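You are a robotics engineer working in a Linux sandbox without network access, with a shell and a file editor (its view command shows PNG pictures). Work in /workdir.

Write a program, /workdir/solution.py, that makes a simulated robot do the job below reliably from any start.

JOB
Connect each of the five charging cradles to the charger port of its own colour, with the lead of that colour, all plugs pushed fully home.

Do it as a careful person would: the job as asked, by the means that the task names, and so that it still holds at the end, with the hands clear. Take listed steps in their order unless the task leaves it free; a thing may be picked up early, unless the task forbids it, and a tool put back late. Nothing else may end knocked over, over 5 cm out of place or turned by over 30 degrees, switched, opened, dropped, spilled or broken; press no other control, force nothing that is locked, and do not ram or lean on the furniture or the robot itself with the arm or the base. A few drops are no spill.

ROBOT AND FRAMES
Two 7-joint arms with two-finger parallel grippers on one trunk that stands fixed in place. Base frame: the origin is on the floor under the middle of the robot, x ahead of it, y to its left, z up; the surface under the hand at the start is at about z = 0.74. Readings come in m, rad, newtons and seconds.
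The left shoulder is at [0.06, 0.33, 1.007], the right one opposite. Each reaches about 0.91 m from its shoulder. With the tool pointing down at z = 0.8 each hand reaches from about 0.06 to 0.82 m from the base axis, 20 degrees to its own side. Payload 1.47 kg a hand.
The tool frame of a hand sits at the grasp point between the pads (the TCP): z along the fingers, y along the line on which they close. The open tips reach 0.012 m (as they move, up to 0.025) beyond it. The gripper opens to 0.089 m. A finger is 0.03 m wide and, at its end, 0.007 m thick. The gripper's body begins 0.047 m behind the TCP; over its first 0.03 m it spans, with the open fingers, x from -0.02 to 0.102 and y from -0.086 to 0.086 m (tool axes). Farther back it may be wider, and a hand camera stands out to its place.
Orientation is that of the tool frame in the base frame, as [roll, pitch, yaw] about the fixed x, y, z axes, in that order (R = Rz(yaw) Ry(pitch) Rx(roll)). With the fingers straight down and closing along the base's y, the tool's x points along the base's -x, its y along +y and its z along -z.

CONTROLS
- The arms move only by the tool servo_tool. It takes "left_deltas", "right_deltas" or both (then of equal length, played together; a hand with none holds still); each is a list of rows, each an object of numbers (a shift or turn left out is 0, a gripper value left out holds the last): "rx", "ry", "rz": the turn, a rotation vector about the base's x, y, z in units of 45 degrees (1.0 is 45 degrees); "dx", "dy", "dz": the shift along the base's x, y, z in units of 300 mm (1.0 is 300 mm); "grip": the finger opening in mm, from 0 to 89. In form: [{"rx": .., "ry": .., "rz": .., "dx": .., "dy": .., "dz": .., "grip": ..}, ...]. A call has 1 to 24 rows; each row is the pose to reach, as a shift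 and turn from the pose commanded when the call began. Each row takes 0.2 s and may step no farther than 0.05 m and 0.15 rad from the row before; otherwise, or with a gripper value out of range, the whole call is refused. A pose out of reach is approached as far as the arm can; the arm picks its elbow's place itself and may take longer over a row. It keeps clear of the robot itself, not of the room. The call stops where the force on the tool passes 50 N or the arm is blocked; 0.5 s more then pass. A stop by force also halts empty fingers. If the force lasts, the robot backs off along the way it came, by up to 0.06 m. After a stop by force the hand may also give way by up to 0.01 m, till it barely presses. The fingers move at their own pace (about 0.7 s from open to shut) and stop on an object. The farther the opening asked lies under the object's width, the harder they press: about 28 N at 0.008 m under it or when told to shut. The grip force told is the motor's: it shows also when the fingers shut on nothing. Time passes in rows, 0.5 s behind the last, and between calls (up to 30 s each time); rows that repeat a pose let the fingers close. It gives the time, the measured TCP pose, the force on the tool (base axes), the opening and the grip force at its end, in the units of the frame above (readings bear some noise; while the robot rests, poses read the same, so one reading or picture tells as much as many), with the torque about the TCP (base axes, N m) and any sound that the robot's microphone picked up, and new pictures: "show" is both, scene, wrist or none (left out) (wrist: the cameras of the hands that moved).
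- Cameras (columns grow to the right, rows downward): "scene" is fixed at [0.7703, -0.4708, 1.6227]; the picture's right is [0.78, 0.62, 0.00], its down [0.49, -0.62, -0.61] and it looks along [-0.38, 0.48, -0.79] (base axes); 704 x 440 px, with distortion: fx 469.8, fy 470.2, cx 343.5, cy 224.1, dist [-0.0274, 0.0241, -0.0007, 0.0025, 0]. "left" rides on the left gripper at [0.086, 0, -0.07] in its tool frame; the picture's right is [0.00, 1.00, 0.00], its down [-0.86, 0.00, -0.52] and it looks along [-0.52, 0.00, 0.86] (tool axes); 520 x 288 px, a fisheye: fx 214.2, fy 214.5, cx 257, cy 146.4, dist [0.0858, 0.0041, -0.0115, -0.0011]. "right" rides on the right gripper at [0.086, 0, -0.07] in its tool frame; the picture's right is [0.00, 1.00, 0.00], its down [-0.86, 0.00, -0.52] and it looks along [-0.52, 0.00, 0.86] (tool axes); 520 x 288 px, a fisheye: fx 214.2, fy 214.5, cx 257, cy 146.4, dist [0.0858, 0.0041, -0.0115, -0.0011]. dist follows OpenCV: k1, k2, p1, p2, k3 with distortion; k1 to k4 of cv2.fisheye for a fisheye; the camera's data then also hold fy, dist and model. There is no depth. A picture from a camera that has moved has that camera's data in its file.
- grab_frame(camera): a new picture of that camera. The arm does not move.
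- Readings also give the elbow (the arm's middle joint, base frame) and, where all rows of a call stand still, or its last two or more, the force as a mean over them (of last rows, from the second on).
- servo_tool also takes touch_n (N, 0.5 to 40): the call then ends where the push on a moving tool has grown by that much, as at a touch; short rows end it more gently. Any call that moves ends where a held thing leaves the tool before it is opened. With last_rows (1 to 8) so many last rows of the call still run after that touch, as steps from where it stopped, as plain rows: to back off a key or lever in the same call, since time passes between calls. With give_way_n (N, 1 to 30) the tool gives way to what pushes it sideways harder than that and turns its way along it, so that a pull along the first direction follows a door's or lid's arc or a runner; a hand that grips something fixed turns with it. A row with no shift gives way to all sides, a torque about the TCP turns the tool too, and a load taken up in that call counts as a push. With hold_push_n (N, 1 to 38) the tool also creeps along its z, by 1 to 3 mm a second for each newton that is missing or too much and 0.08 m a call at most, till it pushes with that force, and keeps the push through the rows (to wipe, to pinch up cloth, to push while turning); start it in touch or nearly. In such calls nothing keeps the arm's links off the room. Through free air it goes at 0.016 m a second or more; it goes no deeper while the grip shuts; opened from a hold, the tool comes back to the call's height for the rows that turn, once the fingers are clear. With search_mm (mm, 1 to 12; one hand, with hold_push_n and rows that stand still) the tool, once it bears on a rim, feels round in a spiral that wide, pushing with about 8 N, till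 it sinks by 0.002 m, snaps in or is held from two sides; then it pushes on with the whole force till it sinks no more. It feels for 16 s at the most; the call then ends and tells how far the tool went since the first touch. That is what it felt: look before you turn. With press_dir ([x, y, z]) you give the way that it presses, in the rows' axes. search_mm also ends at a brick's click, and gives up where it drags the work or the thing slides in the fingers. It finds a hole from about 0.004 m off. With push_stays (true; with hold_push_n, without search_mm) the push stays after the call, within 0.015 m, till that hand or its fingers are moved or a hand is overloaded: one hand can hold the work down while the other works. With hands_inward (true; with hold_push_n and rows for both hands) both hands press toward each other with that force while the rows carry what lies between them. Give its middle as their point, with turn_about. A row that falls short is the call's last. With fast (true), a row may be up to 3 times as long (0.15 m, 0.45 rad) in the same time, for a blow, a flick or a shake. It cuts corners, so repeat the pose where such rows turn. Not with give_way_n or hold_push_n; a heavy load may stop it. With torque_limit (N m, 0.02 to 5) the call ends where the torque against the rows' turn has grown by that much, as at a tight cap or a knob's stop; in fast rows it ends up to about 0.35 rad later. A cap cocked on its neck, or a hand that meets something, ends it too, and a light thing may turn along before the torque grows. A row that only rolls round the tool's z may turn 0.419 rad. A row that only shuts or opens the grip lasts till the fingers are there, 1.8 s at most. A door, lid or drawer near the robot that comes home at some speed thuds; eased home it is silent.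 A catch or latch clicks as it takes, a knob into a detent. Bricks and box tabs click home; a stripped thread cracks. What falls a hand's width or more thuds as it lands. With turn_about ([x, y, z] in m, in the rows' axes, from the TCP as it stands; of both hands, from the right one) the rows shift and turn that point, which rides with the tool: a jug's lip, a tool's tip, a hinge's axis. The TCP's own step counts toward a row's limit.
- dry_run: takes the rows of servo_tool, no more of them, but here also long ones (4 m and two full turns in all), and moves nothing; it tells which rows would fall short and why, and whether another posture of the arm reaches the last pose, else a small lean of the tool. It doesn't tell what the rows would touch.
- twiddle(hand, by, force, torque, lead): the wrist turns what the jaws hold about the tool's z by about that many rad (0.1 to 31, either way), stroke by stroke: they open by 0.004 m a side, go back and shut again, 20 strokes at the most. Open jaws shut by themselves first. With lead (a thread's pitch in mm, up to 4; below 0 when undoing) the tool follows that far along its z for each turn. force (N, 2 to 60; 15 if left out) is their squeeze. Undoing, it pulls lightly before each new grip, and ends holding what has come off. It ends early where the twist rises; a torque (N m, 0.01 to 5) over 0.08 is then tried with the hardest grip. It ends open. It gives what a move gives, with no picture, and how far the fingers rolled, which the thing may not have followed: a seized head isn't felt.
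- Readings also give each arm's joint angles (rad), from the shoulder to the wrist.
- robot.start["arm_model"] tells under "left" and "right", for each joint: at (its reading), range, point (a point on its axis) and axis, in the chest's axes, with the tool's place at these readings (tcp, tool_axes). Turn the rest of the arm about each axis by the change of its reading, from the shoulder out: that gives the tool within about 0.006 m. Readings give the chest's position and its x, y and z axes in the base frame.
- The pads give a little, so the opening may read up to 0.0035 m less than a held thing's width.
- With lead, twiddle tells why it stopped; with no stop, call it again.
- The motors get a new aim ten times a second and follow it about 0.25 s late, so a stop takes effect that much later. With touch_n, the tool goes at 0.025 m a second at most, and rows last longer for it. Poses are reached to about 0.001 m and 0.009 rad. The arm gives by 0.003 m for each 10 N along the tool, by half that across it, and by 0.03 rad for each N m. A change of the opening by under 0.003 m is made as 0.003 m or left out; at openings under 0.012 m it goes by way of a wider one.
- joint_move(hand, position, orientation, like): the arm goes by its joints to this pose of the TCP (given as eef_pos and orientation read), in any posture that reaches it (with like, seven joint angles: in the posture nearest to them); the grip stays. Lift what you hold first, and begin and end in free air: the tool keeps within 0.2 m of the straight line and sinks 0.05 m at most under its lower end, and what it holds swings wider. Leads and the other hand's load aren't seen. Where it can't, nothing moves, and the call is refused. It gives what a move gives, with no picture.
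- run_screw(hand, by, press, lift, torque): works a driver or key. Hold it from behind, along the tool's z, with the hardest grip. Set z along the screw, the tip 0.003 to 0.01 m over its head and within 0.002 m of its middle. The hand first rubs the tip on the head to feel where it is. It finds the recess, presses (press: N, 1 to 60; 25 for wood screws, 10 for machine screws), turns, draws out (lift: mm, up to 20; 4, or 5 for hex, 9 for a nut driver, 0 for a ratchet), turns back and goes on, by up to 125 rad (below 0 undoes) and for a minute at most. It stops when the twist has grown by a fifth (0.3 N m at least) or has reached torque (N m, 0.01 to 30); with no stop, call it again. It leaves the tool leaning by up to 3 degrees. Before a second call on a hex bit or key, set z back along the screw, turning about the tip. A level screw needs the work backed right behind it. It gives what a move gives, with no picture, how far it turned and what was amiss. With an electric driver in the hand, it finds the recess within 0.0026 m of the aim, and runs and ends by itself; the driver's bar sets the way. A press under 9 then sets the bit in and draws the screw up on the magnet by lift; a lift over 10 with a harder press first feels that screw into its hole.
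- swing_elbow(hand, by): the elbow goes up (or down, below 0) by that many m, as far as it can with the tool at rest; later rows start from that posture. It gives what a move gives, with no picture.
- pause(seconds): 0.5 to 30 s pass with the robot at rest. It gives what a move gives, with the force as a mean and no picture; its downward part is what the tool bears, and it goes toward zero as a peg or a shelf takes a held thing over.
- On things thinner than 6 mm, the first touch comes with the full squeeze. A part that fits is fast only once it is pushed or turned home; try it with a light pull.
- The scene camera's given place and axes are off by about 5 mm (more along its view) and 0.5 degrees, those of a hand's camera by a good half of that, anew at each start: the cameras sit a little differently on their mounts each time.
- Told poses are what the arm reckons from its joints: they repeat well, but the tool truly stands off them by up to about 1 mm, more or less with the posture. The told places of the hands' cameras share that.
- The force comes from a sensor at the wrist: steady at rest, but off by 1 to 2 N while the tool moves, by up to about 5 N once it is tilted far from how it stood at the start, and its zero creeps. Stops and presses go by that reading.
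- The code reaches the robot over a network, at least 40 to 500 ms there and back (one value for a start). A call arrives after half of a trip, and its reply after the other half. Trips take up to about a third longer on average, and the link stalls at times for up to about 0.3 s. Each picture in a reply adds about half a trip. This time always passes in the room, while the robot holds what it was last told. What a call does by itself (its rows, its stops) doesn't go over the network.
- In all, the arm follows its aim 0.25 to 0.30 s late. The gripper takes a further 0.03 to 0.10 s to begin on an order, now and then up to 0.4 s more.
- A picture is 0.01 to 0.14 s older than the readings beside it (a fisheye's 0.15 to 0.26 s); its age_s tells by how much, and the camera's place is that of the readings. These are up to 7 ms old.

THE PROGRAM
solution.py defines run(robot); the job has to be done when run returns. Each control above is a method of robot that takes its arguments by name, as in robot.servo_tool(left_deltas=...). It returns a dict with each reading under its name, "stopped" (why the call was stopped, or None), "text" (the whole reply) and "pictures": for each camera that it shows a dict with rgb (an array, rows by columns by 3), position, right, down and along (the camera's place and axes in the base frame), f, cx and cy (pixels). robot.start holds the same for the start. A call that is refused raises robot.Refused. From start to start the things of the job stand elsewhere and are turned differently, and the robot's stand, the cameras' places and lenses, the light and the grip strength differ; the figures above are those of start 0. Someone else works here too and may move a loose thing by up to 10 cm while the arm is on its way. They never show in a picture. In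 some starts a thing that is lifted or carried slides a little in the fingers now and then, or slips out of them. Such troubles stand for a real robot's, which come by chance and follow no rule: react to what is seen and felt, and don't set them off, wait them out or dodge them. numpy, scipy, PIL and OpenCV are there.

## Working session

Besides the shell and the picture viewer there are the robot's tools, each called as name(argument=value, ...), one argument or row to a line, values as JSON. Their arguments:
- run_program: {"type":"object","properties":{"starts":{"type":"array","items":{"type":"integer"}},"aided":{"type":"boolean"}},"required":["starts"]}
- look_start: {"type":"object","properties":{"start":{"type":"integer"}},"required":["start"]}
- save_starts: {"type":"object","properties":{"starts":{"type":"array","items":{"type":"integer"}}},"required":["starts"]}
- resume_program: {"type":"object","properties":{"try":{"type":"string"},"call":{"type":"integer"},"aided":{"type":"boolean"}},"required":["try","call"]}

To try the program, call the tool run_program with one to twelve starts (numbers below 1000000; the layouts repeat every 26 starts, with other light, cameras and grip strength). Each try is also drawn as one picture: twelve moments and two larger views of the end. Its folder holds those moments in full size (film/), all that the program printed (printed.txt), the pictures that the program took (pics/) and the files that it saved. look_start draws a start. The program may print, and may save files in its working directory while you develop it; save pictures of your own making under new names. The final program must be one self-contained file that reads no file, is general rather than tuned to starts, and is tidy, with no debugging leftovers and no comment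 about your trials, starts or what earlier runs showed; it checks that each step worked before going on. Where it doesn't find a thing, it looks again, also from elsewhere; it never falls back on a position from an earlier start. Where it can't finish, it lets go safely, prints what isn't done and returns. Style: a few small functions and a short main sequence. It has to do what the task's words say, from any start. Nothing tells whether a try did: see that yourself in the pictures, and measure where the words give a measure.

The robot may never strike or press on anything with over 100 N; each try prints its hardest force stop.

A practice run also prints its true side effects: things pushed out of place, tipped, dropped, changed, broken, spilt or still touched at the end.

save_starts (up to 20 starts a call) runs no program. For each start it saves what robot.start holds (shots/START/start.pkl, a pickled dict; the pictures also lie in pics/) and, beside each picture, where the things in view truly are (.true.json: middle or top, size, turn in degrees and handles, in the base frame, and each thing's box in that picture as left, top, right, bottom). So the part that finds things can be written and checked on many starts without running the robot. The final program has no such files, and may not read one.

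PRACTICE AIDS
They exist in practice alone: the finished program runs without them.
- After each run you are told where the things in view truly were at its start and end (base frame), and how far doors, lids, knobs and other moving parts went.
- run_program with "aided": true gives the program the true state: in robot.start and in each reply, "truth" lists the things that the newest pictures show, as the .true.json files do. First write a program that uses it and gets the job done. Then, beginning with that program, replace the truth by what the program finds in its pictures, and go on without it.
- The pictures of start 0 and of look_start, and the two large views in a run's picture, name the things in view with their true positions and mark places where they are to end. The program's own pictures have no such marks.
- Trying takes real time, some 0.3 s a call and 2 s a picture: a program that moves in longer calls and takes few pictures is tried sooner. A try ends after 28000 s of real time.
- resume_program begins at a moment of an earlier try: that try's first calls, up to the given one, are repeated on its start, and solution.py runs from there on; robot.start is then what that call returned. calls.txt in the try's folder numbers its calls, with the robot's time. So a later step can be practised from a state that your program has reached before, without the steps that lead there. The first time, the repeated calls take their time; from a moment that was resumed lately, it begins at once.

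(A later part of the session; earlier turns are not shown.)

```bash
cd /workdir; cat build.sh; wc -l main.py; cat main.py | sed -n 1,420p
```

```text
#!/bin/bash
cd /workdir; cat main.py tools/dev.py > solution.py; python -c "import solution"
1071 main.py
"""Connects each charging cradle to the charger port of its colour with the lead of that colour.

Lengths are in metres, angles in radians, forces in newtons.  A plug's place is the middle of the
front face of its body, and its yaw is the way its barrel points.  A socket's name is (colour, kind).
"""
import itertools
from collections import Counter, namedtuple

import cv2
import numpy as np
from scipy.optimize import least_squares
from scipy.spatial.transform import Rotation

TABLE = 0.74
UP = np.array([0.0, 0.0, 1.0])
COLOURS = ("red", "green", "blue", "yellow", "black")
KINDS = ("cradle", "port")
TINTS = ((1.08, 0.34, 0.47), (0.26, 1.01, 0.73), (0.26, 0.65, 2.11), (1.31, 1.4, 0.38))  # RGB over the table's

PLUG_WIDTH, BODY, BARREL, RELIEF = 0.012, 0.024, 0.010, 0.012
PLUG_Z, SOCKET_Z = TABLE + PLUG_WIDTH / 2, TABLE + 0.036
SPAN = 0.39  # how far apart the plugs of a lead may be taken
FINGER_TIP, FINGER_HALF = 0.025, 0.015
PROTRUSION = 0.005  # of a held plug's body beyond the fingers
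BY_BARREL, BY_BODY, BY_CORD = -0.018, PROTRUSION + FINGER_HALF, 0.06  # how far behind a plug's face the fingers hold
NARROW, OPENING, WIDE = 0.014, 0.024, 0.089
CORD = 0.004
HOVER, CARRY = 0.06, 0.075
MOST_MOVES, MOST_CHECKS = 70, 6
FAINT, LIKELY, SURE = 0.35, 0.58, 0.7  # qualities of the sighting of a plug
ROW_MARGINS = (0.002, -0.02)  # round the generous outline of the hand: the usual one, and a last resort
TILTS = np.radians([0, 6, 12, 17])
ASKEW = 0.2  # by how much closing fingers may turn a plug
ARM_STIFFNESS = 2300.0
FULL_PUSH, FIRM_PUSH, TUG = 32.0, 18.0, 4.0
ELBOW_OUT = [-1.5, 0.6, 1.9, 2.0, -0.55, 1.3, -2.45]  # a posture from which no joint winds up over the table
AIMS = ((0, 0, 0), (0, 0, 0.2), (0, 0.0022, 0), (0, -0.0022, 0), (0.0028, 0, 0), (-0.0028, 0, 0), (0, 0, 0.1),
        (0, -0.0044, 0))  # corrections to try at a socket: sideways, upward, nose up

Shot = namedtuple("Shot", "position rotation width rgb")
Plug = namedtuple("Plug", "place yaw quality")
Hold = namedtuple("Hold", "back point yaw")
Grasp = namedtuple("Grasp", "arm place yaw tilt flipped back direct", defaults=(False, BY_BODY, False))
Move = namedtuple("Move", "colour plug socket homeward stop room_for", defaults=(None,))


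# ---------------------------------------------------------------- geometry

def heading(yaw):
    return grid(np.cos(yaw), np.sin(yaw), 0.0)


def about_z(yaw):
    return Rotation.from_euler("z", yaw).as_matrix()


def wrap(angle):
    return (angle + np.pi) % (2 * np.pi) - np.pi


def distance(a, b):
    return np.linalg.norm(a - b)


def tool_rotation(yaw, tilt):
    """Fingers down and leaning by tilt towards yaw, with the camera behind them."""
    return Rotation.from_euler("yz", [-tilt, yaw]).as_matrix() @ np.diag([-1.0, 1.0, -1.0])


def fingertip_clearance(tilt):
    """How far the fingertips stay over the table round a plug; upright ones pass over a cord beside it."""
    return np.interp(tilt, [0.1, 0.3], [CORD + 0.0003, 0.0012])


def tool_place(plug_place, yaw, tilt):
    """Where the TCP stands to hold a plug."""
    ahead = PROTRUSION + FINGER_HALF * np.cos(tilt) + FINGER_TIP * np.sin(tilt)
    above = fingertip_clearance(tilt) + FINGER_TIP * np.cos(tilt) + FINGER_HALF * np.sin(tilt) - PLUG_WIDTH / 2
    return plug_place - ahead * heading(yaw) + above * UP


def grid(x, y, z):
    return np.stack(np.broadcast_arrays(x, y, z), -1)


def box(xs, ys, zs):
    return np.array(list(itertools.product(xs, ys, zs)))


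def cone(x0, r0, x1, r1):
    angles = np.arange(8) * np.pi / 4
    return np.vstack([grid(x, r * np.cos(angles), r * np.sin(angles)) for x, r in ((x0, r0), (x1, r1))])


PLUG_PARTS = (box((-BODY, 0), (-0.006, 0.006), (-0.006, 0.006)),
              cone(-BODY, 0.004, -BODY - RELIEF, 0.0027),
              cone(-BODY - RELIEF, 0.0019, -BODY - RELIEF - 0.01, 0.0019))


def placed(points, place, yaw):
    return place + points @ about_z(yaw).T


def finger_parts(width):
    """The outline of both fingertips as convex parts, in the tool frame."""
    tip, half = (0.0209, width / 2) if width < 0.05 else (0.0088, width / 2 - 0.0006)
    layers = ((0.014, 0, 0.0013, -0.0007), (0.0163, 0.0013, 0.0067, 0), (0.0085, 0.0013, 0.0135, 0.009))
    return [box((-x, x), (side * (half + inner), side * (half + outer)), (tip - short, -0.03))
            for side in (1, -1) for x, inner, outer, short in layers]


def hand_parts(width):
    """Convex parts that generously enclose the fingers and their links, in the tool frame."""
    half, tip = width / 2, np.interp(width, [0.03, 0.06, WIDE], [0.0235, 0.019, 0.011])
    return [part for side in (1, -1) for part in (
        box((-0.017, 0.0175), (side * (half - 0.0007), side * (half + 0.008)), (tip, -0.03)),
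        box((-0.01, 0.01), (side * half, side * (half + 0.015)), (tip - 0.008, -0.03)),
        np.vstack([box((-0.02, 0.02), (side * half, side * (half + 0.022)), (tip - 0.04,)),
                   box((-0.02, 0.02), (side * half, side * (half + 0.06)), (tip - 0.06,))]),
        box((-0.025, 0.02), (0, side * 0.07), (-0.046, -0.05)))]


# ---------------------------------------------------------------- pictures

def soft(depth, blur):
    return 0.5 + 0.5 * np.tanh(depth / blur)


def ramp(values, low, high):
    return np.clip((values - low) / (high - low), 0, 1)


def colour_maps(ratio):
    """For each lead colour, how much of it (0 to 1) each pixel shows; ratio is the picture over the table's colour."""
    maps, errors = [], []
    for tint in TINTS:
        mix = np.array([tint, np.ones(3)])
        parts = np.maximum(ratio @ np.linalg.pinv(mix), [0, -0.3])
        light = parts.sum(2)
        errors.append(np.linalg.norm(ratio - parts @ mix, axis=2))
        maps.append(ramp(parts[..., 0] / np.maximum(light, 0.6), 0.15, 0.85) * ramp(light, 0.35, 0.5))
    maps = np.array(maps) * (errors == np.min(errors, 0))
    maps[COLOURS.index("yellow")] *= ramp(ratio[..., 1], 0.55, 0.8)
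    brightness = np.float32((ratio * [1, 1, 0.6]).max(2))
    around = np.clip(cv2.morphologyEx(cv2.blur(brightness, (5, 5)), cv2.MORPH_CLOSE, np.ones((27, 27))), 0.55, 1)
    black = ramp(brightness / around, 0.78, 0.36) * ramp(cv2.dilate(maps.max(0), np.ones((3, 3))), 0.4, 0.1)
    return dict(zip(COLOURS, np.float32([*maps, black])))


class Camera:
    """A hand's fisheye: its lens and its mount in the tool frame."""

    def __init__(self, picture, position, rotation):
        self.place = (picture["position"] - position) @ rotation
        self.axes = np.array([picture[axis] for axis in ("right", "down", "along")]) @ rotation
        self.focal, self.centre = np.array([picture["f"], picture["fy"]]), np.array([picture["cx"], picture["cy"]])
        self.bend = [*picture["dist"][::-1], 1]
        rows, columns = picture["rgb"].shape[:2]
        flat = (grid(np.arange(columns), np.arange(rows)[:, None], 0)[..., :2] - self.centre) / self.focal
        radius = np.linalg.norm(flat, axis=2, keepdims=True) + 1e-9
        angles = np.linspace(0, 1.25, 500)
        angle = np.interp(radius, angles * np.polyval(self.bend, angles ** 2), angles)
        self.rays = np.concatenate([flat / radius * np.sin(angle), np.cos(angle)], 2)
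        self.lit = angle[..., 0] < 1.08

    def project(self, points):
        radius = np.linalg.norm(points[..., :2], axis=-1, keepdims=True) + 1e-12
        angle = np.arctan2(radius, points[..., 2:])
        bent = angle * np.polyval(self.bend, np.minimum(angle, 1.25) ** 2)
        return self.centre + self.focal * points[..., :2] * bent / radius

    def depth_inside(self, parts, place, axes, rays):
        """By how many pixels each ray lies within the outline of convex parts, seen from this place and axes."""
        depths = []
        for part in parts:
            part = (part - place) @ axes.T
            hull = part[cv2.convexHull(np.float32(1000 * part[:, :2] / part[:, 2:]), returnPoints=False)[:, 0]]
            normals = np.cross(hull, np.roll(hull, -1, 0))
            depths.append((rays @ (normals / np.linalg.norm(normals, axis=1, keepdims=True)).T).min(-1))
        return np.max(depths, 0) * self.focal[0]

    def calibrate(self, shot_pairs):
        """Corrects the mount till the fingers show where they are; the shots of a pair share one opening."""
        def mount(change):
            return self.place + change[:3] / 1000, Rotation.from_rotvec(change[3:] / 100).as_matrix() @ self.axes

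        def misfit(change, blur):
            errors = [soft(self.depth_inside(parts, *mount(change), rays), blur) - dark for parts, rays, dark in samples]
            return np.concatenate([*errors, change[:3] * 0.25, change[3:] * 4])

        samples, change = [], np.zeros(6)
        for pair in shot_pairs:
            parts, brightness = finger_parts(pair[0].width), np.max([shot.rgb for shot in pair], (0, 3))
            depth = self.depth_inside(parts, self.place, self.axes, self.rays)
            tips = np.arange(len(depth))[:, None] < np.nonzero(depth > 0)[0].min() + 42
            finger = np.median(brightness[tips & (depth > 5)])
            behind = np.maximum(cv2.dilate(cv2.blur(brightness, (3, 3)), np.ones((5, 5))), 2.2 * finger + 1)
            near = tips & (abs(depth) < 12)
            samples.append((parts, self.rays[near], ramp((behind - brightness) / (behind - finger), 0.19, 0.81)[near]))
        for blur in (4, 2, 0.8):
            change = least_squares(misfit, change, args=(blur,), loss="cauchy", f_scale=0.3, max_nfev=15).x
        self.place, self.axes = mount(change)
        log("mount", change.round(1))


class View:
    """A hand camera's picture, placed in the base frame."""

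    def __init__(self, camera, shot):
        self.camera, self.rgb = camera, shot.rgb
        self.position, self.axes = shot.position + shot.rotation @ camera.place, camera.axes @ shot.rotation.T
        hand = camera.depth_inside(hand_parts(shot.width), camera.place, camera.axes, camera.rays) > 0
        self.clear = np.float32(camera.lit & ~hand)
        table = grid(np.arange(0.36, 0.7, 0.003)[:, None], np.arange(-0.55, 0.55, 0.003), TABLE)
        pixels = self.sample(self.rgb, table)[self.sample(self.clear, table) > 0.99]
        wood = np.median(pixels[pixels[:, 0] >= 1.3 * pixels[:, 2]], axis=0)
        self.colours = {name: found * self.clear for name, found in colour_maps(self.rgb / wood).items()}

    def sample(self, image, points):
        pixels = self.camera.project((points - self.position) @ self.axes.T)
        return cv2.remap(image, np.float32(pixels), None, cv2.INTER_LINEAR)

    def depth_inside(self, parts, window):
        return self.camera.depth_inside(parts, self.position, self.axes, self.camera.rays[window])

    def pixel_size(self, point):
        return distance(point, self.position) / self.camera.focal[0]

    def window(self, point, radius):
        """The indices of the pixels round a point."""
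        away = distance(point, self.position)
        near = self.camera.rays @ (self.axes @ (point - self.position)) > away * np.cos(radius / away)
        return np.nonzero(near * self.clear)


# ---------------------------------------------------------------- arms

class Arm:
    def __init__(self, robot, name):
        self.robot, self.name, self.side = robot, name, 1 if name == "left" else -1
        self.shoulder = np.array([0.06, 0.33 * self.side, 1.007])
        self.yaw, self.shut, self.heard_pop = 0.0, False, False
        self.read(robot.start)
        self.camera = Camera(robot.start["pictures"][name], self.position, self.rotation)
        self.sockets = {}

    def read(self, reply):
        self.position = np.array(reply[f"{self.name}_eef_pos"])
        self.rotation = Rotation.from_euler("xyz", reply[f"{self.name}_orientation"]).as_matrix()
        self.force, self.width = np.array(reply[f"{self.name}_force"]), reply[f"{self.name}_width"]
        self.yaw += wrap(np.arctan2(-self.rotation[0, 1], self.rotation[1, 1]) - self.yaw)
        self.tilt = np.arcsin(-self.rotation[2, 0])
        self.stopped, self.snapped = bool(reply["stopped"]), "snap" in reply["text"]
        self.joints = reply[f"{self.name}_joint angles"]
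        self.heard_pop |= "pop" in reply["text"]

    def servo(self, steps, grip=None, **options):
        """Plays (shift, turn) steps, each counted from the pose now commanded."""
        rows = [dict(zip(("dx", "dy", "dz", "rx", "ry", "rz"), map(float, [*shift / 0.3, *turn / (np.pi / 4)])))
                for shift, turn in steps]
        if grip is not None:
            rows[0]["grip"], self.shut = float(1000 * grip), grip == 0
        self.read(self.robot.servo_tool(**{f"{self.name}_deltas": rows}, **options))

    def shift(self, by, pace=0.02, **options):
        count = int(np.clip(np.ceil(np.linalg.norm(by) / pace), 1, 24))
        self.servo([(by * (i + 1) / count, np.zeros(3)) for i in range(count)], **options)

    def grip(self, width):
        self.shift(np.zeros(3), grip=width)

    def go(self, place, yaw=None, tilt=None, pace=0.045, **options):
        """Goes straight to a pose and tells whether it got there."""
        goal = np.array([*place, self.yaw if yaw is None else yaw, self.tilt if tilt is None else tilt])
        for _ in range(6):
            way = goal - [*self.position, self.yaw, self.tilt]
            count = int(max(np.linalg.norm(way[:3]) / pace, np.linalg.norm(way[3:]) / 0.13)) + 1
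            turns = [tool_rotation(*(goal - way * (1 - (i + 1) / count))[3:]) @ self.rotation.T for i in range(min(count, 20))]
            self.servo([(way[:3] * (i + 1) / count, Rotation.from_matrix(turn).as_rotvec()) for i, turn in enumerate(turns)],
                       **options)
            if self.stopped or count <= 20:
                break
        return not self.stopped and distance(self.position, place) < 0.006 and abs(self.yaw - goal[3]) < 0.06

    def wound_up(self):
        """Whether the arm has drifted into a posture in which a joint soon comes to its end."""
        return self.joints[1] < 0.1 or max(abs(self.joints[0]), abs(self.joints[2])) > 2.65

    def unwind(self):
        """Takes the arm, high over the table, into the posture with its elbow out if it has left that."""
        for x in (0.45, 0.5, 0.55):
            if not self.wound_up():
                return
            before = self.joints
            self.rise(TABLE + 0.28)
            self.go(np.array([x, self.side * max(self.side * self.position[1], 0.25), TABLE + 0.28]), 0, 0)
            try:
                if x > 0.45:
                    self.read(self.robot.swing_elbow(hand=self.name, by=0.1))
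                self.read(self.robot.joint_move(hand=self.name, position=self.position.tolist(), like=ELBOW_OUT,
                                                orientation=Rotation.from_matrix(self.rotation).as_euler("xyz").tolist()))
            except self.robot.Refused as refusal:
                log("refused", refusal)
                continue
            log("unwind", self.name, before, self.joints)

    def settle_at(self, place, yaw, tilt):
        for _ in range(3):
            self.read(self.robot.pause(seconds=0.5))
            if abs(self.position - place).max() < 0.0006 or not self.go(place, yaw, tilt, pace=0.005):
                break

    def rise(self, height):
        if self.position[2] < height - 0.01:
            self.shift((height - self.position[2]) * UP, pace=0.03)

    def photograph(self):
        self.read(self.robot.pause(seconds=0.6))
        rgb = self.robot.grab_frame(camera=self.name)["pictures"][self.name]["rgb"]
        return Shot(self.position, self.rotation, self.width, np.float32(rgb))

    def look(self):
        return View(self.camera, self.photograph())

    def nearest_yaw(self, place, yaw):
        """The yaw nearest to this one that the wrist can take there."""
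        way = place - self.shoulder
        middle = np.arctan2(way[1], way[0]) + self.side * np.radians(70)
        return middle + np.clip(wrap(yaw - middle), *np.radians([-105, 105]))

    def reaches(self, plug_place, yaw, tilt):
        along = tool_rotation(yaw, tilt)[:, 2]
        wrist = tool_place(plug_place, yaw, tilt) - 0.247 * along - self.shoulder
        stretch = np.hypot(wrist @ along, np.linalg.norm(np.cross(wrist, along)) - 0.076)
        return 0.2 < stretch < 0.615 and abs(self.nearest_yaw(plug_place, yaw) - yaw) < 0.03

    def tilt_for(self, *poses):
        """The least tilt at which the hand holds a plug at each of these (place, yaw), or None."""
        return next((tilt for tilt in TILTS if all(self.reaches(*pose, tilt) for pose in poses)), None)

    def go_with(self, plug_place, yaw, tilt, **options):
        """Goes to where the hand holds a plug of this place and yaw."""
        return self.go(tool_place(plug_place, yaw, tilt), yaw, tilt, **options)


# ---------------------------------------------------------------- finding the sockets

def face_template(half_width, low, high, zs, framed):
    ys = abs(np.arange(-20, 21) * 0.002)
    inside = (ys < half_width) & (zs > low) & (zs < high)
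    around = (ys < half_width + 0.006) & (zs > low - 0.008) & (zs < high + 0.006 * framed) & ~inside
    return np.float32(inside / inside.sum() - around / around.sum())


def find_faces(views):
    """Rough places of the sockets, from the coloured cradle fronts and port labels."""
    xs, ys, zs = np.arange(0.5, 0.85, 0.004), np.arange(-0.65, 0.65, 0.002), np.arange(-0.007, 0.075, 0.002)[:, None]
    templates = {"cradle": face_template(0.029, 0, 0.062, zs, False), "port": face_template(0.016, 0.019, 0.066, zs, True)}
    layers = [np.dstack([*(ramp(view.colours[colour], 0.45, 0.8) for colour in COLOURS), view.clear]) for view in views]
    scores = {name: [] for name in itertools.product(COLOURS, KINDS)}
    for x in xs:
        shown = sum(view.sample(layer, grid(x, ys, TABLE + zs)) / (0.01 + (ys[:, None] - view.position[1]) ** 2) ** 2
                    for view, layer in zip(views, layers))
        for colour, kind in scores:
            share = np.float32(shown[..., COLOURS.index(colour)] / (shown[..., -1] + 1e-6))
            scores[colour, kind].append(cv2.matchTemplate(share, templates[kind], cv2.TM_CCORR)[0])
    ys = ys[20:-20]
    charger = np.median([ys[np.max(scores[colour, "port"], 0).argmax()] for colour in COLOURS])
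    found = {}
    for name, score in scores.items():
        score = np.array(score) * ((abs(ys - charger) < 0.11) == (name[1] == "port"))
        row, column = np.unravel_index(score.argmax(), score.shape)
        log("face", name, score.max().round(2), xs[row].round(3), ys[column].round(3), quiet=True)
        if score.max() > 0.3:
            found[name] = np.array([xs[row], ys[column], SOCKET_Z])
    return found


def find_hole(view, colour, guess):
    """The middle of a socket's hole near the guess, or None."""
    offsets = np.arange(-80, 81) * 0.0002
    face = view.sample(view.rgb.max(2), guess + grid(0, offsets, offsets[:, None]))
    radius = np.hypot(offsets[45:-45], offsets[45:-45, None])
    template = (radius > 0.003) & (radius < 0.0039) if colour == "black" else radius > 0.0032
    template = cv2.GaussianBlur(np.float32(template), (0, 0), 0.6 * view.pixel_size(guess) / 0.0002)
    _, score, _, (column, row) = cv2.minMaxLoc(cv2.matchTemplate(face, template, cv2.TM_CCOEFF_NORMED))
    ray = guess + [0, offsets[column + 35], offsets[row + 35]] - view.position
    log("hole", colour, round(score, 2), (view.position + ray * (SOCKET_Z - view.position[2]) / ray[2]).round(4), quiet=True)
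    return view.position + ray * (SOCKET_Z - view.position[2]) / ray[2] if score > 0.4 else None


def onto_line(sockets):
    """The sockets moved onto the straight line that they form, and the yaw that points into them."""
    points = np.array(list(sockets.values()))
    line = least_squares(lambda k: np.polyval(k, points[:, 1]) - points[:, 0], [0, np.median(points[:, 0])],
                         loss="soft_l1", f_scale=0.001).x
    return {name: np.array([np.polyval(line, y), y, z]) for name, (_, y, z) in sockets.items()}, -np.arctan(line[0])


# ---------------------------------------------------------------- finding the plugs

def cord_shown(view, colour, place, yaw, ahead=-BODY - 0.023):
    """How well a cord of this colour shows in line with a plug of this place and yaw: behind it, or this far ahead."""
    strip = grid(ahead + np.arange(-0.009, 0.0091, 0.002)[:, None], np.arange(-0.006, 0.0061, 0.001), -0.002)
    return ramp(view.sample(view.colours[colour], placed(strip, place, yaw)).max(1), 0, 0.4).mean()


def fit_plugs(view, colour, middle):
    """The plug, or the pair of plugs side by side, that best explains the colour round a point of the table."""
    def poses(state):
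        return [(middle + [x / 1000, y / 1000, 0] + 0.013 * heading(yaw / 10), wrap(yaw / 10)) for x, y, yaw in state.reshape(-1, 3)]

    def depth(places, parts=PLUG_PARTS):
        return view.depth_inside([placed(part, *pose) for pose in places for part in parts], window)

    def misfit(state, blur):
        return (soft(depth(poses(state)), blur) - shown) * seen

    def best_fit(asides):
        starts = [np.ravel([(-aside * np.sin(yaw), aside * np.cos(yaw), 10 * yaw) for aside in asides])
```

```bash
cd /workdir; sed -n 420,800p main.py
```

```text
        starts = [np.ravel([(-aside * np.sin(yaw), aside * np.cos(yaw), 10 * yaw) for aside in asides])
                  for yaw in np.pi + np.arange(24) * np.pi / 12]
        costs = np.array([np.sum(misfit(state, 1.5) ** 2) for state in starts])
        dips = [i for i in np.argsort(costs) if costs[i] <= min(costs[i - 1], costs[(i + 1) % len(costs)])][:4]
        fits = [least_squares(misfit, starts[i], args=(1.0,), max_nfev=15, ftol=1e-4) for i in {*dips, dips[0] - 12}]
        return poses(min(fits, key=lambda fit: fit.cost - 4e-5 / pixel ** 2 * cord_shown(view, colour, *poses(fit.x)[0])).x)

    def spill(places):
        rim = abs(depth(places) + 1 + 0.0015 / pixel) < 0.0015 / pixel
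        return shown[rim].sum() / max(rim.sum(), 1)

    def filled(pose):
        body = depth([pose], PLUG_PARTS[:1]) > 0.7
        return shown[body].sum() / max(seen[body].sum(), 0.7 * BODY * PLUG_WIDTH / pixel ** 2)

    window, pixel = view.window(middle, 0.045), view.pixel_size(middle)
    shown = ramp(view.colours[colour][window], 0, 0.8)
    seen = 1 - np.max([view.colours[other][window] for other in COLOURS if other not in (colour, "black")], 0)
    fits = [best_fit([0])]
    if spill(fits[0]) > 0.14 and filled(fits[0][0]) > 0.6:
        fits.append(best_fit([-7, 7]))
    rated = [[Plug(*pose, filled(pose) - 0.6 * spill(fit) - 0.15 * cord_shown(view, colour, *pose, 0.017)) for pose in fit]
             for fit in fits]
    return max(rated, key=lambda plugs: min(plug.quality for plug in plugs))


def find_plugs(view, colour, ground):
    """Plugs of a colour that lie on the open part of this ground."""
    plane, open_part = ground
    shown = view.sample(view.colours[colour], plane)
    blobs = cv2.GaussianBlur(shown, (0, 0), 4.5) - 0.6 * cv2.GaussianBlur(shown, (0, 0), 14)
    peaks = np.argwhere((blobs == cv2.dilate(blobs, np.ones((17, 17)))) & (blobs > 0.28) & open_part)
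    peaks = sorted(map(tuple, peaks), key=lambda at: -blobs[at])[:5]
    return distinct([plug for at in peaks for plug in fit_plugs(view, colour, plane[at]) if plug.quality > FAINT])


def stray_end(view, colour, line, outward):
    """Stands in for a plug out of sight: the place where a cord of this colour best crosses a line of points."""
    yaws, steps = outward + np.arange(-8, 9) * 0.15, np.arange(0, 0.03, 0.002)[:, None]
    shown = ramp(view.colours[colour], 0.4 * (colour == "black"), 0.7)
    scores = np.array([view.sample(shown, line[:, None] - 0.004 * UP - steps * heading(yaw)).mean(1) for yaw in yaws])
    turn, at = np.unravel_index(scores.argmax(), scores.shape)
    return Plug(line[at], wrap(yaws[turn]), 0.68 * scores.max())


def distinct(plugs):
    """The plugs, surest first, without those whose body would lie in that of a surer one."""
    def gap(*pair):
        a, b = (placed(grid(-np.arange(0.004, BODY, 0.004), 0, 0), plug.place, plug.yaw) for plug in pair)
        return np.linalg.norm(a - b[:, None], axis=2).min()

    kept = []
    for plug in sorted(plugs, key=lambda plug: -plug.quality):
        if all(gap(plug, other) > 0.008 for other in kept):
            kept.append(plug)
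    return kept


def middle_of(plug):
    return plug.place - BODY / 2 * heading(plug.yaw)


def hold_on(plug, back):
    return Hold(back, plug.place - back * heading(plug.yaw), plug.yaw)


def trace_lead(view, colour, plug):
    """Yields the holds along a lead from the face of its plug, as far as its cord shows."""
    point, yaw = plug.place, plug.yaw
    bends, steps = np.linspace(-0.6, 0.6, 25), np.arange(0.003, 0.018, 0.002)[:, None, None]
    shown = view.colours[colour] + 0.25 * foreign(view, colour)
    for back in np.arange(0.002, 0.17, 0.002):
        if back > BODY + RELIEF:
            scores = view.sample(shown, point - 0.002 * UP - steps * heading(yaw + bends)).mean(0) - 0.25 * abs(bends)
            if scores.max() < 0.15:
                return
            yaw += 0.5 * bends[scores.argmax()]
        point = point - 0.002 * heading(yaw)
        yield Hold(back, point, yaw)


def foreign(view, colour, among=COLOURS):
    """Where the picture shows other leads; what is only half black is shadow."""
    return np.max([ramp(shown, *((0.7, 0.95) if other == "black" else (0.2, 0.6))) * (other in among)
                   for other, shown in view.colours.items() if other != colour], 0)


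def clutter(view, colour, hold):
    """How much of the ground that each finger takes at this hold is covered, or not seen."""
    aside = np.arange(-0.0165, 0.017, 0.001)
    ground = placed(grid(np.arange(-0.018, 0.0181, 0.002), aside[:, None], -0.002), hold.point, hold.yaw)
    own = ramp(view.sample(view.colours[colour], ground), 0.6, 0.9) * (abs(aside[:, None]) > 0.008)
    covered = view.sample(foreign(view, colour) + 0.1 * (1 - view.clear), ground) + own
    return covered.reshape(2, -1).mean(1)


def crossing(view, colour, plug, fixed):
    """How far behind its face the plug is last crossed; 0 if it lies free.

    Behind its body only the fixed leads count: a loose one would be dragged along by drawing the plug back.
    """
    hidden = foreign(view, colour) if colour == "black" else view.clear - view.colours[colour]
    tied = hidden * (cv2.dilate(foreign(view, colour, fixed), np.ones((5, 5))) > 0.5)
    crossed = [back for back, point, _ in trace_lead(view, colour, plug) if 0.003 < back < BY_CORD and view.sample(
        hidden if back < BODY - 0.003 else tied, (point + np.interp(back, [BODY, 0.04], [0.005, -0.003]) * UP)[None, None]) > 0.65]
    return max(crossed, default=0)


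# ---------------------------------------------------------------- the bench

class Bench:
    """Both arms, and what they know of the row of sockets."""

    def __init__(self, robot):
        self.arms = [Arm(robot, "left"), Arm(robot, "right")]
        self.sockets, self.filled, self.plugs, self.views = {}, set(), {}, []
        self.setbacks, self.draws, self.checked = Counter(), Counter(), False
        self.failed_holds, self.misses, self.used_spots = [], [], []
        self.yaw = self.face = self.middle = 0.0

    def survey(self):
        """Calibrates the cameras and finds the row, looking from more places while a socket is missing."""
        views = []
        for arm in self.arms:
            arm.unwind()
            shots = []
            for x, y, z, tilt, opening in ((0.53, 0.14, 0.9, 0, WIDE), (0.5, 0.14, 0.88, 0.6, WIDE),
                                           (0.5, 0.31, 0.88, 0.6, OPENING), (0.53, 0.31, 0.9, 0, OPENING)):
                arm.go(np.array([x, y * arm.side, z]), 0, tilt, grip=opening)
                shots.append(arm.photograph())
            arm.camera.calibrate([shots[:2], shots[2:]])
            views += [View(arm.camera, shot) for shot in shots[1:3]]
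        found = find_faces(views)
        for y in (0.38, 0.2, 0.05):
            if len(found) < len(COLOURS) * len(KINDS):
                found = find_faces(views := views + [self.look_from(arm, [0.48, y * arm.side, 0.88], 0.5) for arm in self.arms])
        if len(found) > 1:
            self.sockets, self.yaw = onto_line(found)
            self.face, self.middle, _ = np.median(list(self.sockets.values()), 0)

    def measure_sockets(self, arm):
        """Finds the hole of each socket that this hand reaches, from the pose in which it will bring the plug."""
        holes = {}
        self.make_room(arm, arm.shoulder * 0.75)
        arm.unwind()
        for name, guess in sorted(self.sockets.items(), key=lambda item: -arm.side * item[1][1]):
            tilt = arm.tilt_for((guess, self.yaw))
            for standoff in (0.05, 0.035, 0.065) if tilt is not None else ():
                self.make_room(arm, guess)
                arm.go_with(guess - standoff * heading(self.yaw), self.yaw, tilt, grip=WIDE)
                if (hole := find_hole(arm.look(), name[0], guess)) is not None:
                    holes[name] = hole
                    break
        arm.sockets = onto_line(holes)[0] if len(holes) > 2 else holes
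        log("sockets", arm.name, {k: v.round(4).tolist() for k, v in arm.sockets.items()}, np.degrees(self.yaw).round(1), quiet=True)

    def make_room(self, arm, place):
        """Takes the other hand out of the way to this place."""
        other = self.arms[self.arms[0] is arm]
        if other.side * (other.position[1] - place[1]) < 0.3 or other.position[2] < TABLE + 0.15:
            other.rise(TABLE + 0.15)
            y = other.side * max(other.side * place[1] + 0.32, other.side * self.middle + 0.2)
            other.go(np.array([0.42, y, TABLE + 0.22]), 0, TILTS[2])

    def look_from(self, arm, place, tilt):
        self.make_room(arm, place)
        arm.rise(TABLE + 0.13)
        arm.go(np.array(place), 0, tilt, grip=WIDE)
        view = arm.look()
        arm.unwind()
        return view

    def heard_pop(self):
        return any(arm.heard_pop for arm in self.arms)

    def all_filled(self):
        return len(self.filled) == len(self.sockets)

    def empty_sockets(self, colour):
        return [name for name in self.sockets if name[0] == colour and name not in self.filled]

    def middle_for(self, colour):
        return np.mean([point[1] for name, point in self.sockets.items() if name[0] == colour])

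    def seated(self, colour):
        return [self.sockets[name] for name in self.filled if name[0] == colour]

    def ends(self, colour):
        """The places of a lead's plugs, loose or plugged in."""
        return [plug.place for plug in self.plugs[colour]] + self.seated(colour)

    def in_row(self, points, margin):
        """Whether points lie within this margin of the room that the cradles, the charger and the appliances take."""
        ys, depth = [point[1] for point in self.sockets.values()], (points - [self.face, self.middle, 0]) @ heading(self.yaw)
        return ((depth > -margin) & (points[..., 1] > min(ys) - 0.035 - margin) & (points[..., 1] < max(ys) + 0.035 + margin)
                & (points[..., 2] < TABLE + np.where(depth > 0.06, 0.2, 0.08)))

    def under_loop(self, colour, points):
        """Whether points lie on the V-shaped ground that this lead's cord will take once both its ends are in."""
        ys = [point[1] for name, point in self.sockets.items() if name[0] == colour]
        if len(ys) < 2:
            return np.zeros(points.shape[:-1], bool)
        half = np.ptp(ys) / 2
        apex = BODY + RELIEF + np.sqrt(max((SPAN / 2) ** 2 - half ** 2, 0))
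        return self.face - points[..., 0] < np.interp(abs(points[..., 1] - np.mean(ys)), [0, half, half + 0.025],
                                                      [apex + 0.025, 0.085, 0.04], right=-1)

    def find_loose_plugs(self):
        """Finds the plugs that lie on the table; looks from more places while one is unsure."""
        wanted = {colour: len(self.empty_sockets(colour)) for colour in COLOURS}
        found, self.views = {colour: [] for colour in COLOURS}, []
        for back, aside, height in ((0.19, 0.19, 0.23), (0.13, 0.35, 0.17), (0.13, 0.06, 0.17), (0.24, 0.25, 0.19)):
            for arm in sorted(self.arms, key=lambda arm: arm.position[2]):
                self.views.append(self.look_from(arm, [max(self.face - back, 0.4), self.middle + arm.side * aside, TABLE + height], 0))
                for colour in filter(wanted.get, COLOURS):
                    found[colour] = distinct(found[colour] + self.sightings(self.views[-1], colour))
            if all(sum(plug.quality > SURE for plug in found[colour]) >= wanted[colour] for colour in COLOURS):
                break
        self.plugs = {colour: found[colour][:wanted[colour]] for colour in COLOURS}
        for colour in filter(wanted.get, COLOURS):
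            log("plugs", colour, [show(p) for p in found[colour]], truth=colour)
        log("joints", *[np.round(arm.joints, 1) for arm in self.arms], quiet=True)

    def sightings(self, view, colour):
        """The likely plugs in a view; once the sockets are checked, also faint ones and cords that leave the open table."""
        plugs = find_plugs(view, colour, self.open_table(view.position, 0.4))
        ys = view.position[1] + np.arange(-0.3, 0.3, 0.001)
        for back, outward in ((0.315, np.pi), (0.02, 0.0)) if self.checked else ():
            line = [point for point in grid(self.face - back, ys, PLUG_Z) if all(distance(point, end) > 0.08 for end in self.seated(colour))]
            plugs.append(stray_end(view, colour, np.array(line), outward))
        plugs = [plug._replace(quality=plug.quality - 0.2 * sum(name == colour and distance(place, plug.place) < 0.03 for name, place in self.misses))
                 for plug in plugs if plug.quality > FAINT and all(distance(plug.place, end) < SPAN + 0.08 for end in self.seated(colour))]
        return [plug for plug in plugs if self.checked or plug.quality > LIKELY]

    def open_table(self, centre, reach):
        """A millimetre grid over the table round this point, and where on it a plug can lie."""
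        xs = np.arange(max(centre[0] - reach, self.face - 0.34), min(centre[0] + reach, self.face + 0.07), 0.001)
        plane = grid(xs[:, None], centre[1] + np.arange(-reach, reach, 0.001), PLUG_Z)
        return plane, ~self.in_row(plane, 0.008) & (abs(plane[..., 1] - self.middle) < 0.6)

    def clear_of_row(self, grasp, margin=ROW_MARGINS[0]):
        outline = np.vstack([*hand_parts(OPENING)[:-1], box((-0.02, 0.11), (-0.086, 0.086), (-0.047,))])
        points = tool_place(grasp.place, grasp.yaw, grasp.tilt) + outline @ tool_rotation(grasp.yaw, grasp.tilt).T
        return not self.in_row(points, margin).any()

    def can_hold(self, grasp):
        return grasp.arm.reaches(grasp.place, grasp.yaw, grasp.tilt) and self.clear_of_row(grasp)

    def direct_grasp(self, plug, socket):
        """The best grasp in which one hand can take the plug to the socket, or None."""
        grasps = []
        for arm in self.arms:
            yaw = arm.nearest_yaw(plug.place, plug.yaw)
            place = middle_of(plug) + BODY / 2 * heading(yaw)
            if socket in arm.sockets and abs(wrap(yaw - plug.yaw)) < ASKEW:
                tilt = arm.tilt_for((place, yaw), (arm.sockets[socket], self.yaw))
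                grasps += [] if tilt is None else [Grasp(arm, place, yaw, tilt, direct=True)]
        return min(filter(self.clear_of_row, grasps), default=None, key=lambda grasp: (
            grasp.tilt + 3 * abs(wrap(grasp.yaw - plug.yaw)) + 0.1 * distance(grasp.arm.shoulder, grasp.arm.sockets[socket])))

    def shifting_grasps(self, hold, stop, margin=ROW_MARGINS[0]):
        """The grasps of a lead at this hold, first those that serve best to lay it down near the stop."""
        options = []
        for arm, flipped in itertools.product(self.arms, (False, True)):
            yaw = arm.nearest_yaw(hold.point, hold.yaw + np.pi * flipped)
            askew, place = abs(wrap(yaw - hold.yaw - np.pi * flipped)), hold.point + BY_BODY * heading(yaw)
            tilt = arm.tilt_for((place, yaw))
            if askew < ASKEW and tilt is not None:
                lower = 0 if hold.back == BY_BODY else fingertip_clearance(tilt) - 0.0007
                if self.clear_of_row(grasp := Grasp(arm, place - lower * UP, yaw, tilt, flipped, hold.back), margin):
                    options.append((flipped + askew + tilt - 0.5 * arm.side * (stop[1] + place[1]), grasp))
        return [grasp for _, grasp in sorted(options, key=lambda option: option[0])]

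    def drawn_back(self, grasp):
        """The grasp moved along the held cord till its plug lies where the fingers were, or None."""
        backward = grasp.yaw + np.pi * (not grasp.flipped)
        goals = (grasp._replace(place=grasp.place + (grasp.back + 0.02) * heading(backward + turn) + 0.015 * UP,
                                yaw=grasp.arm.nearest_yaw(grasp.place, grasp.yaw + turn / 2))
                 for turn in sorted(np.arange(-5, 6) * 0.3, key=abs))
        return next((goal for goal in goals if self.can_hold(goal) and 0.04 < self.face - goal.place[0] < 0.3), None)

    def bare_spot(self, grasp, move):
        """The grasp's (place, yaw) that lays its plug on bare table near the move's stop, outside the loops, or None."""
        xs, ys = self.face + np.arange(-0.32, 0, 0.002), self.middle + np.arange(-0.54, 0.54, 0.002)
        plane = grid(xs[:, None], ys, PLUG_Z)
        taken, seen = np.any([[view.sample(image, plane) * (abs(ys - view.position[1]) < 0.33) > level
                               for image, level in ((np.max(list(view.colours.values()), 0), 0.3), (view.clear, 0.99))]
                              for view in self.views], 0)
        loops = [self.under_loop(colour, plane + [0.03, 0, 0]) for colour in COLOURS
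                 if colour == move.room_for or not self.empty_sockets(colour)]
        other_end = max(self.ends(move.colour), key=lambda end: distance(end, move.plug.place))
        costs = (2 * cv2.GaussianBlur(np.float32(taken | ~seen), (0, 0), 8) + np.linalg.norm(plane - move.stop, axis=2)
                 + cv2.blur(np.float32(np.any(loops or [0 * seen], 0)), (9, 9))
                 + 2 * np.maximum(np.linalg.norm(plane - other_end, axis=2) - (SPAN - 0.04), 0))
        costs += 0.1 * sum(np.linalg.norm(plane - spot, axis=2) < 0.04 for colour, spot in self.used_spots if colour == move.colour)
        if move.room_for:
            costs += 0.3 * ramp(np.sign(move.plug.place[1] - other_end[1]) * (ys - other_end[1]), 0.05, 0)
        spots, costs = plane[28:-35:3, ::3].reshape(-1, 3), costs[28:-35:3, ::3].ravel()
        bend = move.plug.place - SPAN / 2 * heading(move.plug.yaw)
        for spot in spots[np.argsort(costs)]:
            yaw = np.clip(np.arctan2(spot[1] - bend[1], 0.2), -0.7, 0.7)
            hand_yaw = grasp.arm.nearest_yaw(spot, yaw + np.pi * grasp.flipped)
            yaw = hand_yaw - np.pi * grasp.flipped
            place = spot + (BODY / 2 - grasp.back) * heading(yaw) + BY_BODY * heading(hand_yaw)
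            if self.can_hold(grasp._replace(place=place, yaw=hand_yaw)) and (
                    move.room_for or all(self.direct_grasp(Plug(spot + [0.025, y, 0], yaw, 1), move.socket) for y in (-0.02, 0.02))):
                self.used_spots.append((move.colour, spot))
                return place, hand_yaw
        return None


# ---------------------------------------------------------------- choosing a move

def in_the_way(bench, colour):
    """The loose plugs of other leads, each with its colour, that this lead's cord would come to lie over."""
    return [(other, plug) for other, plugs in bench.plugs.items() for plug in plugs if other != colour
            and bench.under_loop(colour, np.array([plug.place + BARREL * heading(plug.yaw), middle_of(plug)])).any()]


def haul(bench, colour):
    """How far, and which way, a lead has to travel along the row."""
    return bench.middle_for(colour) - np.mean([end[1] for end in bench.ends(colour)])


def effort(bench, colour):
    """Low for a lead that is begun or has little in its way, high for one that has to cross the others."""
    far = abs(haul(bench, colour))
    return len(in_the_way(bench, colour)) + 2 * len(bench.empty_sockets(colour)) + 6 * (far > 0.18) + far + bench.setbacks[colour]


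def lead_move(bench, colour):
    """The next move of a lead.  It keeps its U without a twist: the plug on the side it travels to goes first."""
    way = np.sign(haul(bench, colour)) or 1
    plugs = sorted(bench.plugs[colour], key=lambda plug: way * plug.place[1])
    names = sorted(bench.empty_sockets(colour), key=lambda name: way * bench.sockets[name][1])
    if len(plugs) == 1:
        name = min(names, key=lambda name: distance(bench.sockets[name], plugs[0].place))
        return Move(colour, plugs[0], name, True, bench.sockets[name] - [0.2, 0, 0])
    near, far = (bench.sockets[name] for name in names)
    slack = distance(far, plugs[0].place) < SPAN
    if not slack and (way * (plugs[1].place[1] - near[1]) > -0.05 or distance(plugs[0].place, plugs[1].place) > 0.28):
        return Move(colour, plugs[0], names[0], distance(near, plugs[1].place) < SPAN, near - [0.2, 0.1 * way, 0])
    return Move(colour, plugs[1], names[1], slack, near - [0.22, -0.04 * way, 0])


def next_move(bench):
    """Goes on with the easiest lead, but first takes plugs out of its way; None if no plug is left to move."""
    bench.find_loose_plugs()
    colours = [colour for colour in COLOURS if bench.plugs[colour] and bench.setbacks[colour] < 14]
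    if not colours:
        return None
    colour = min(colours, key=lambda colour: effort(bench, colour))
    log("effort", {c: round(effort(bench, c), 1) for c in colours}, quiet=True)
    for other, plug in sorted(in_the_way(bench, colour), key=lambda item: -abs(item[1].place[1] - bench.middle_for(colour))):
        if bench.setbacks[other] < 4:
            return Move(other, plug, None, False, middle_of(plug), colour)
    return lead_move(bench, colour)


# ---------------------------------------------------------------- handling a plug

def hover(bench, grasp, opening=OPENING):
    """Brings the open hand above a grasp, by way of a fresh posture if the arm winds up; tells whether it got there."""
    arm = grasp.arm
    for last_try in (False, True):
        bench.make_room(arm, grasp.place)
        arm.rise(TABLE + 0.11)
        arrived = arm.go_with(np.array([*grasp.place[:2], PLUG_Z + HOVER]), grasp.yaw, grasp.tilt, grip=opening)
        if last_try or not arm.wound_up():
            return arrived
        arm.unwind()


def grasp_for(bench, move, hold, margin=ROW_MARGINS[0]):
    """The best grasp at this hold, if possible one that goes straight home; None if there is none."""
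    direct = move.homeward and hold.back == BY_BODY and bench.direct_grasp(move.plug, move.socket)
    return direct or next((grasp for grasp in bench.shifting_grasps(hold, move.stop, margin)
                           if hold.back <= BY_BODY or bench.drawn_back(grasp)), None)


def inspect(bench, move):
```

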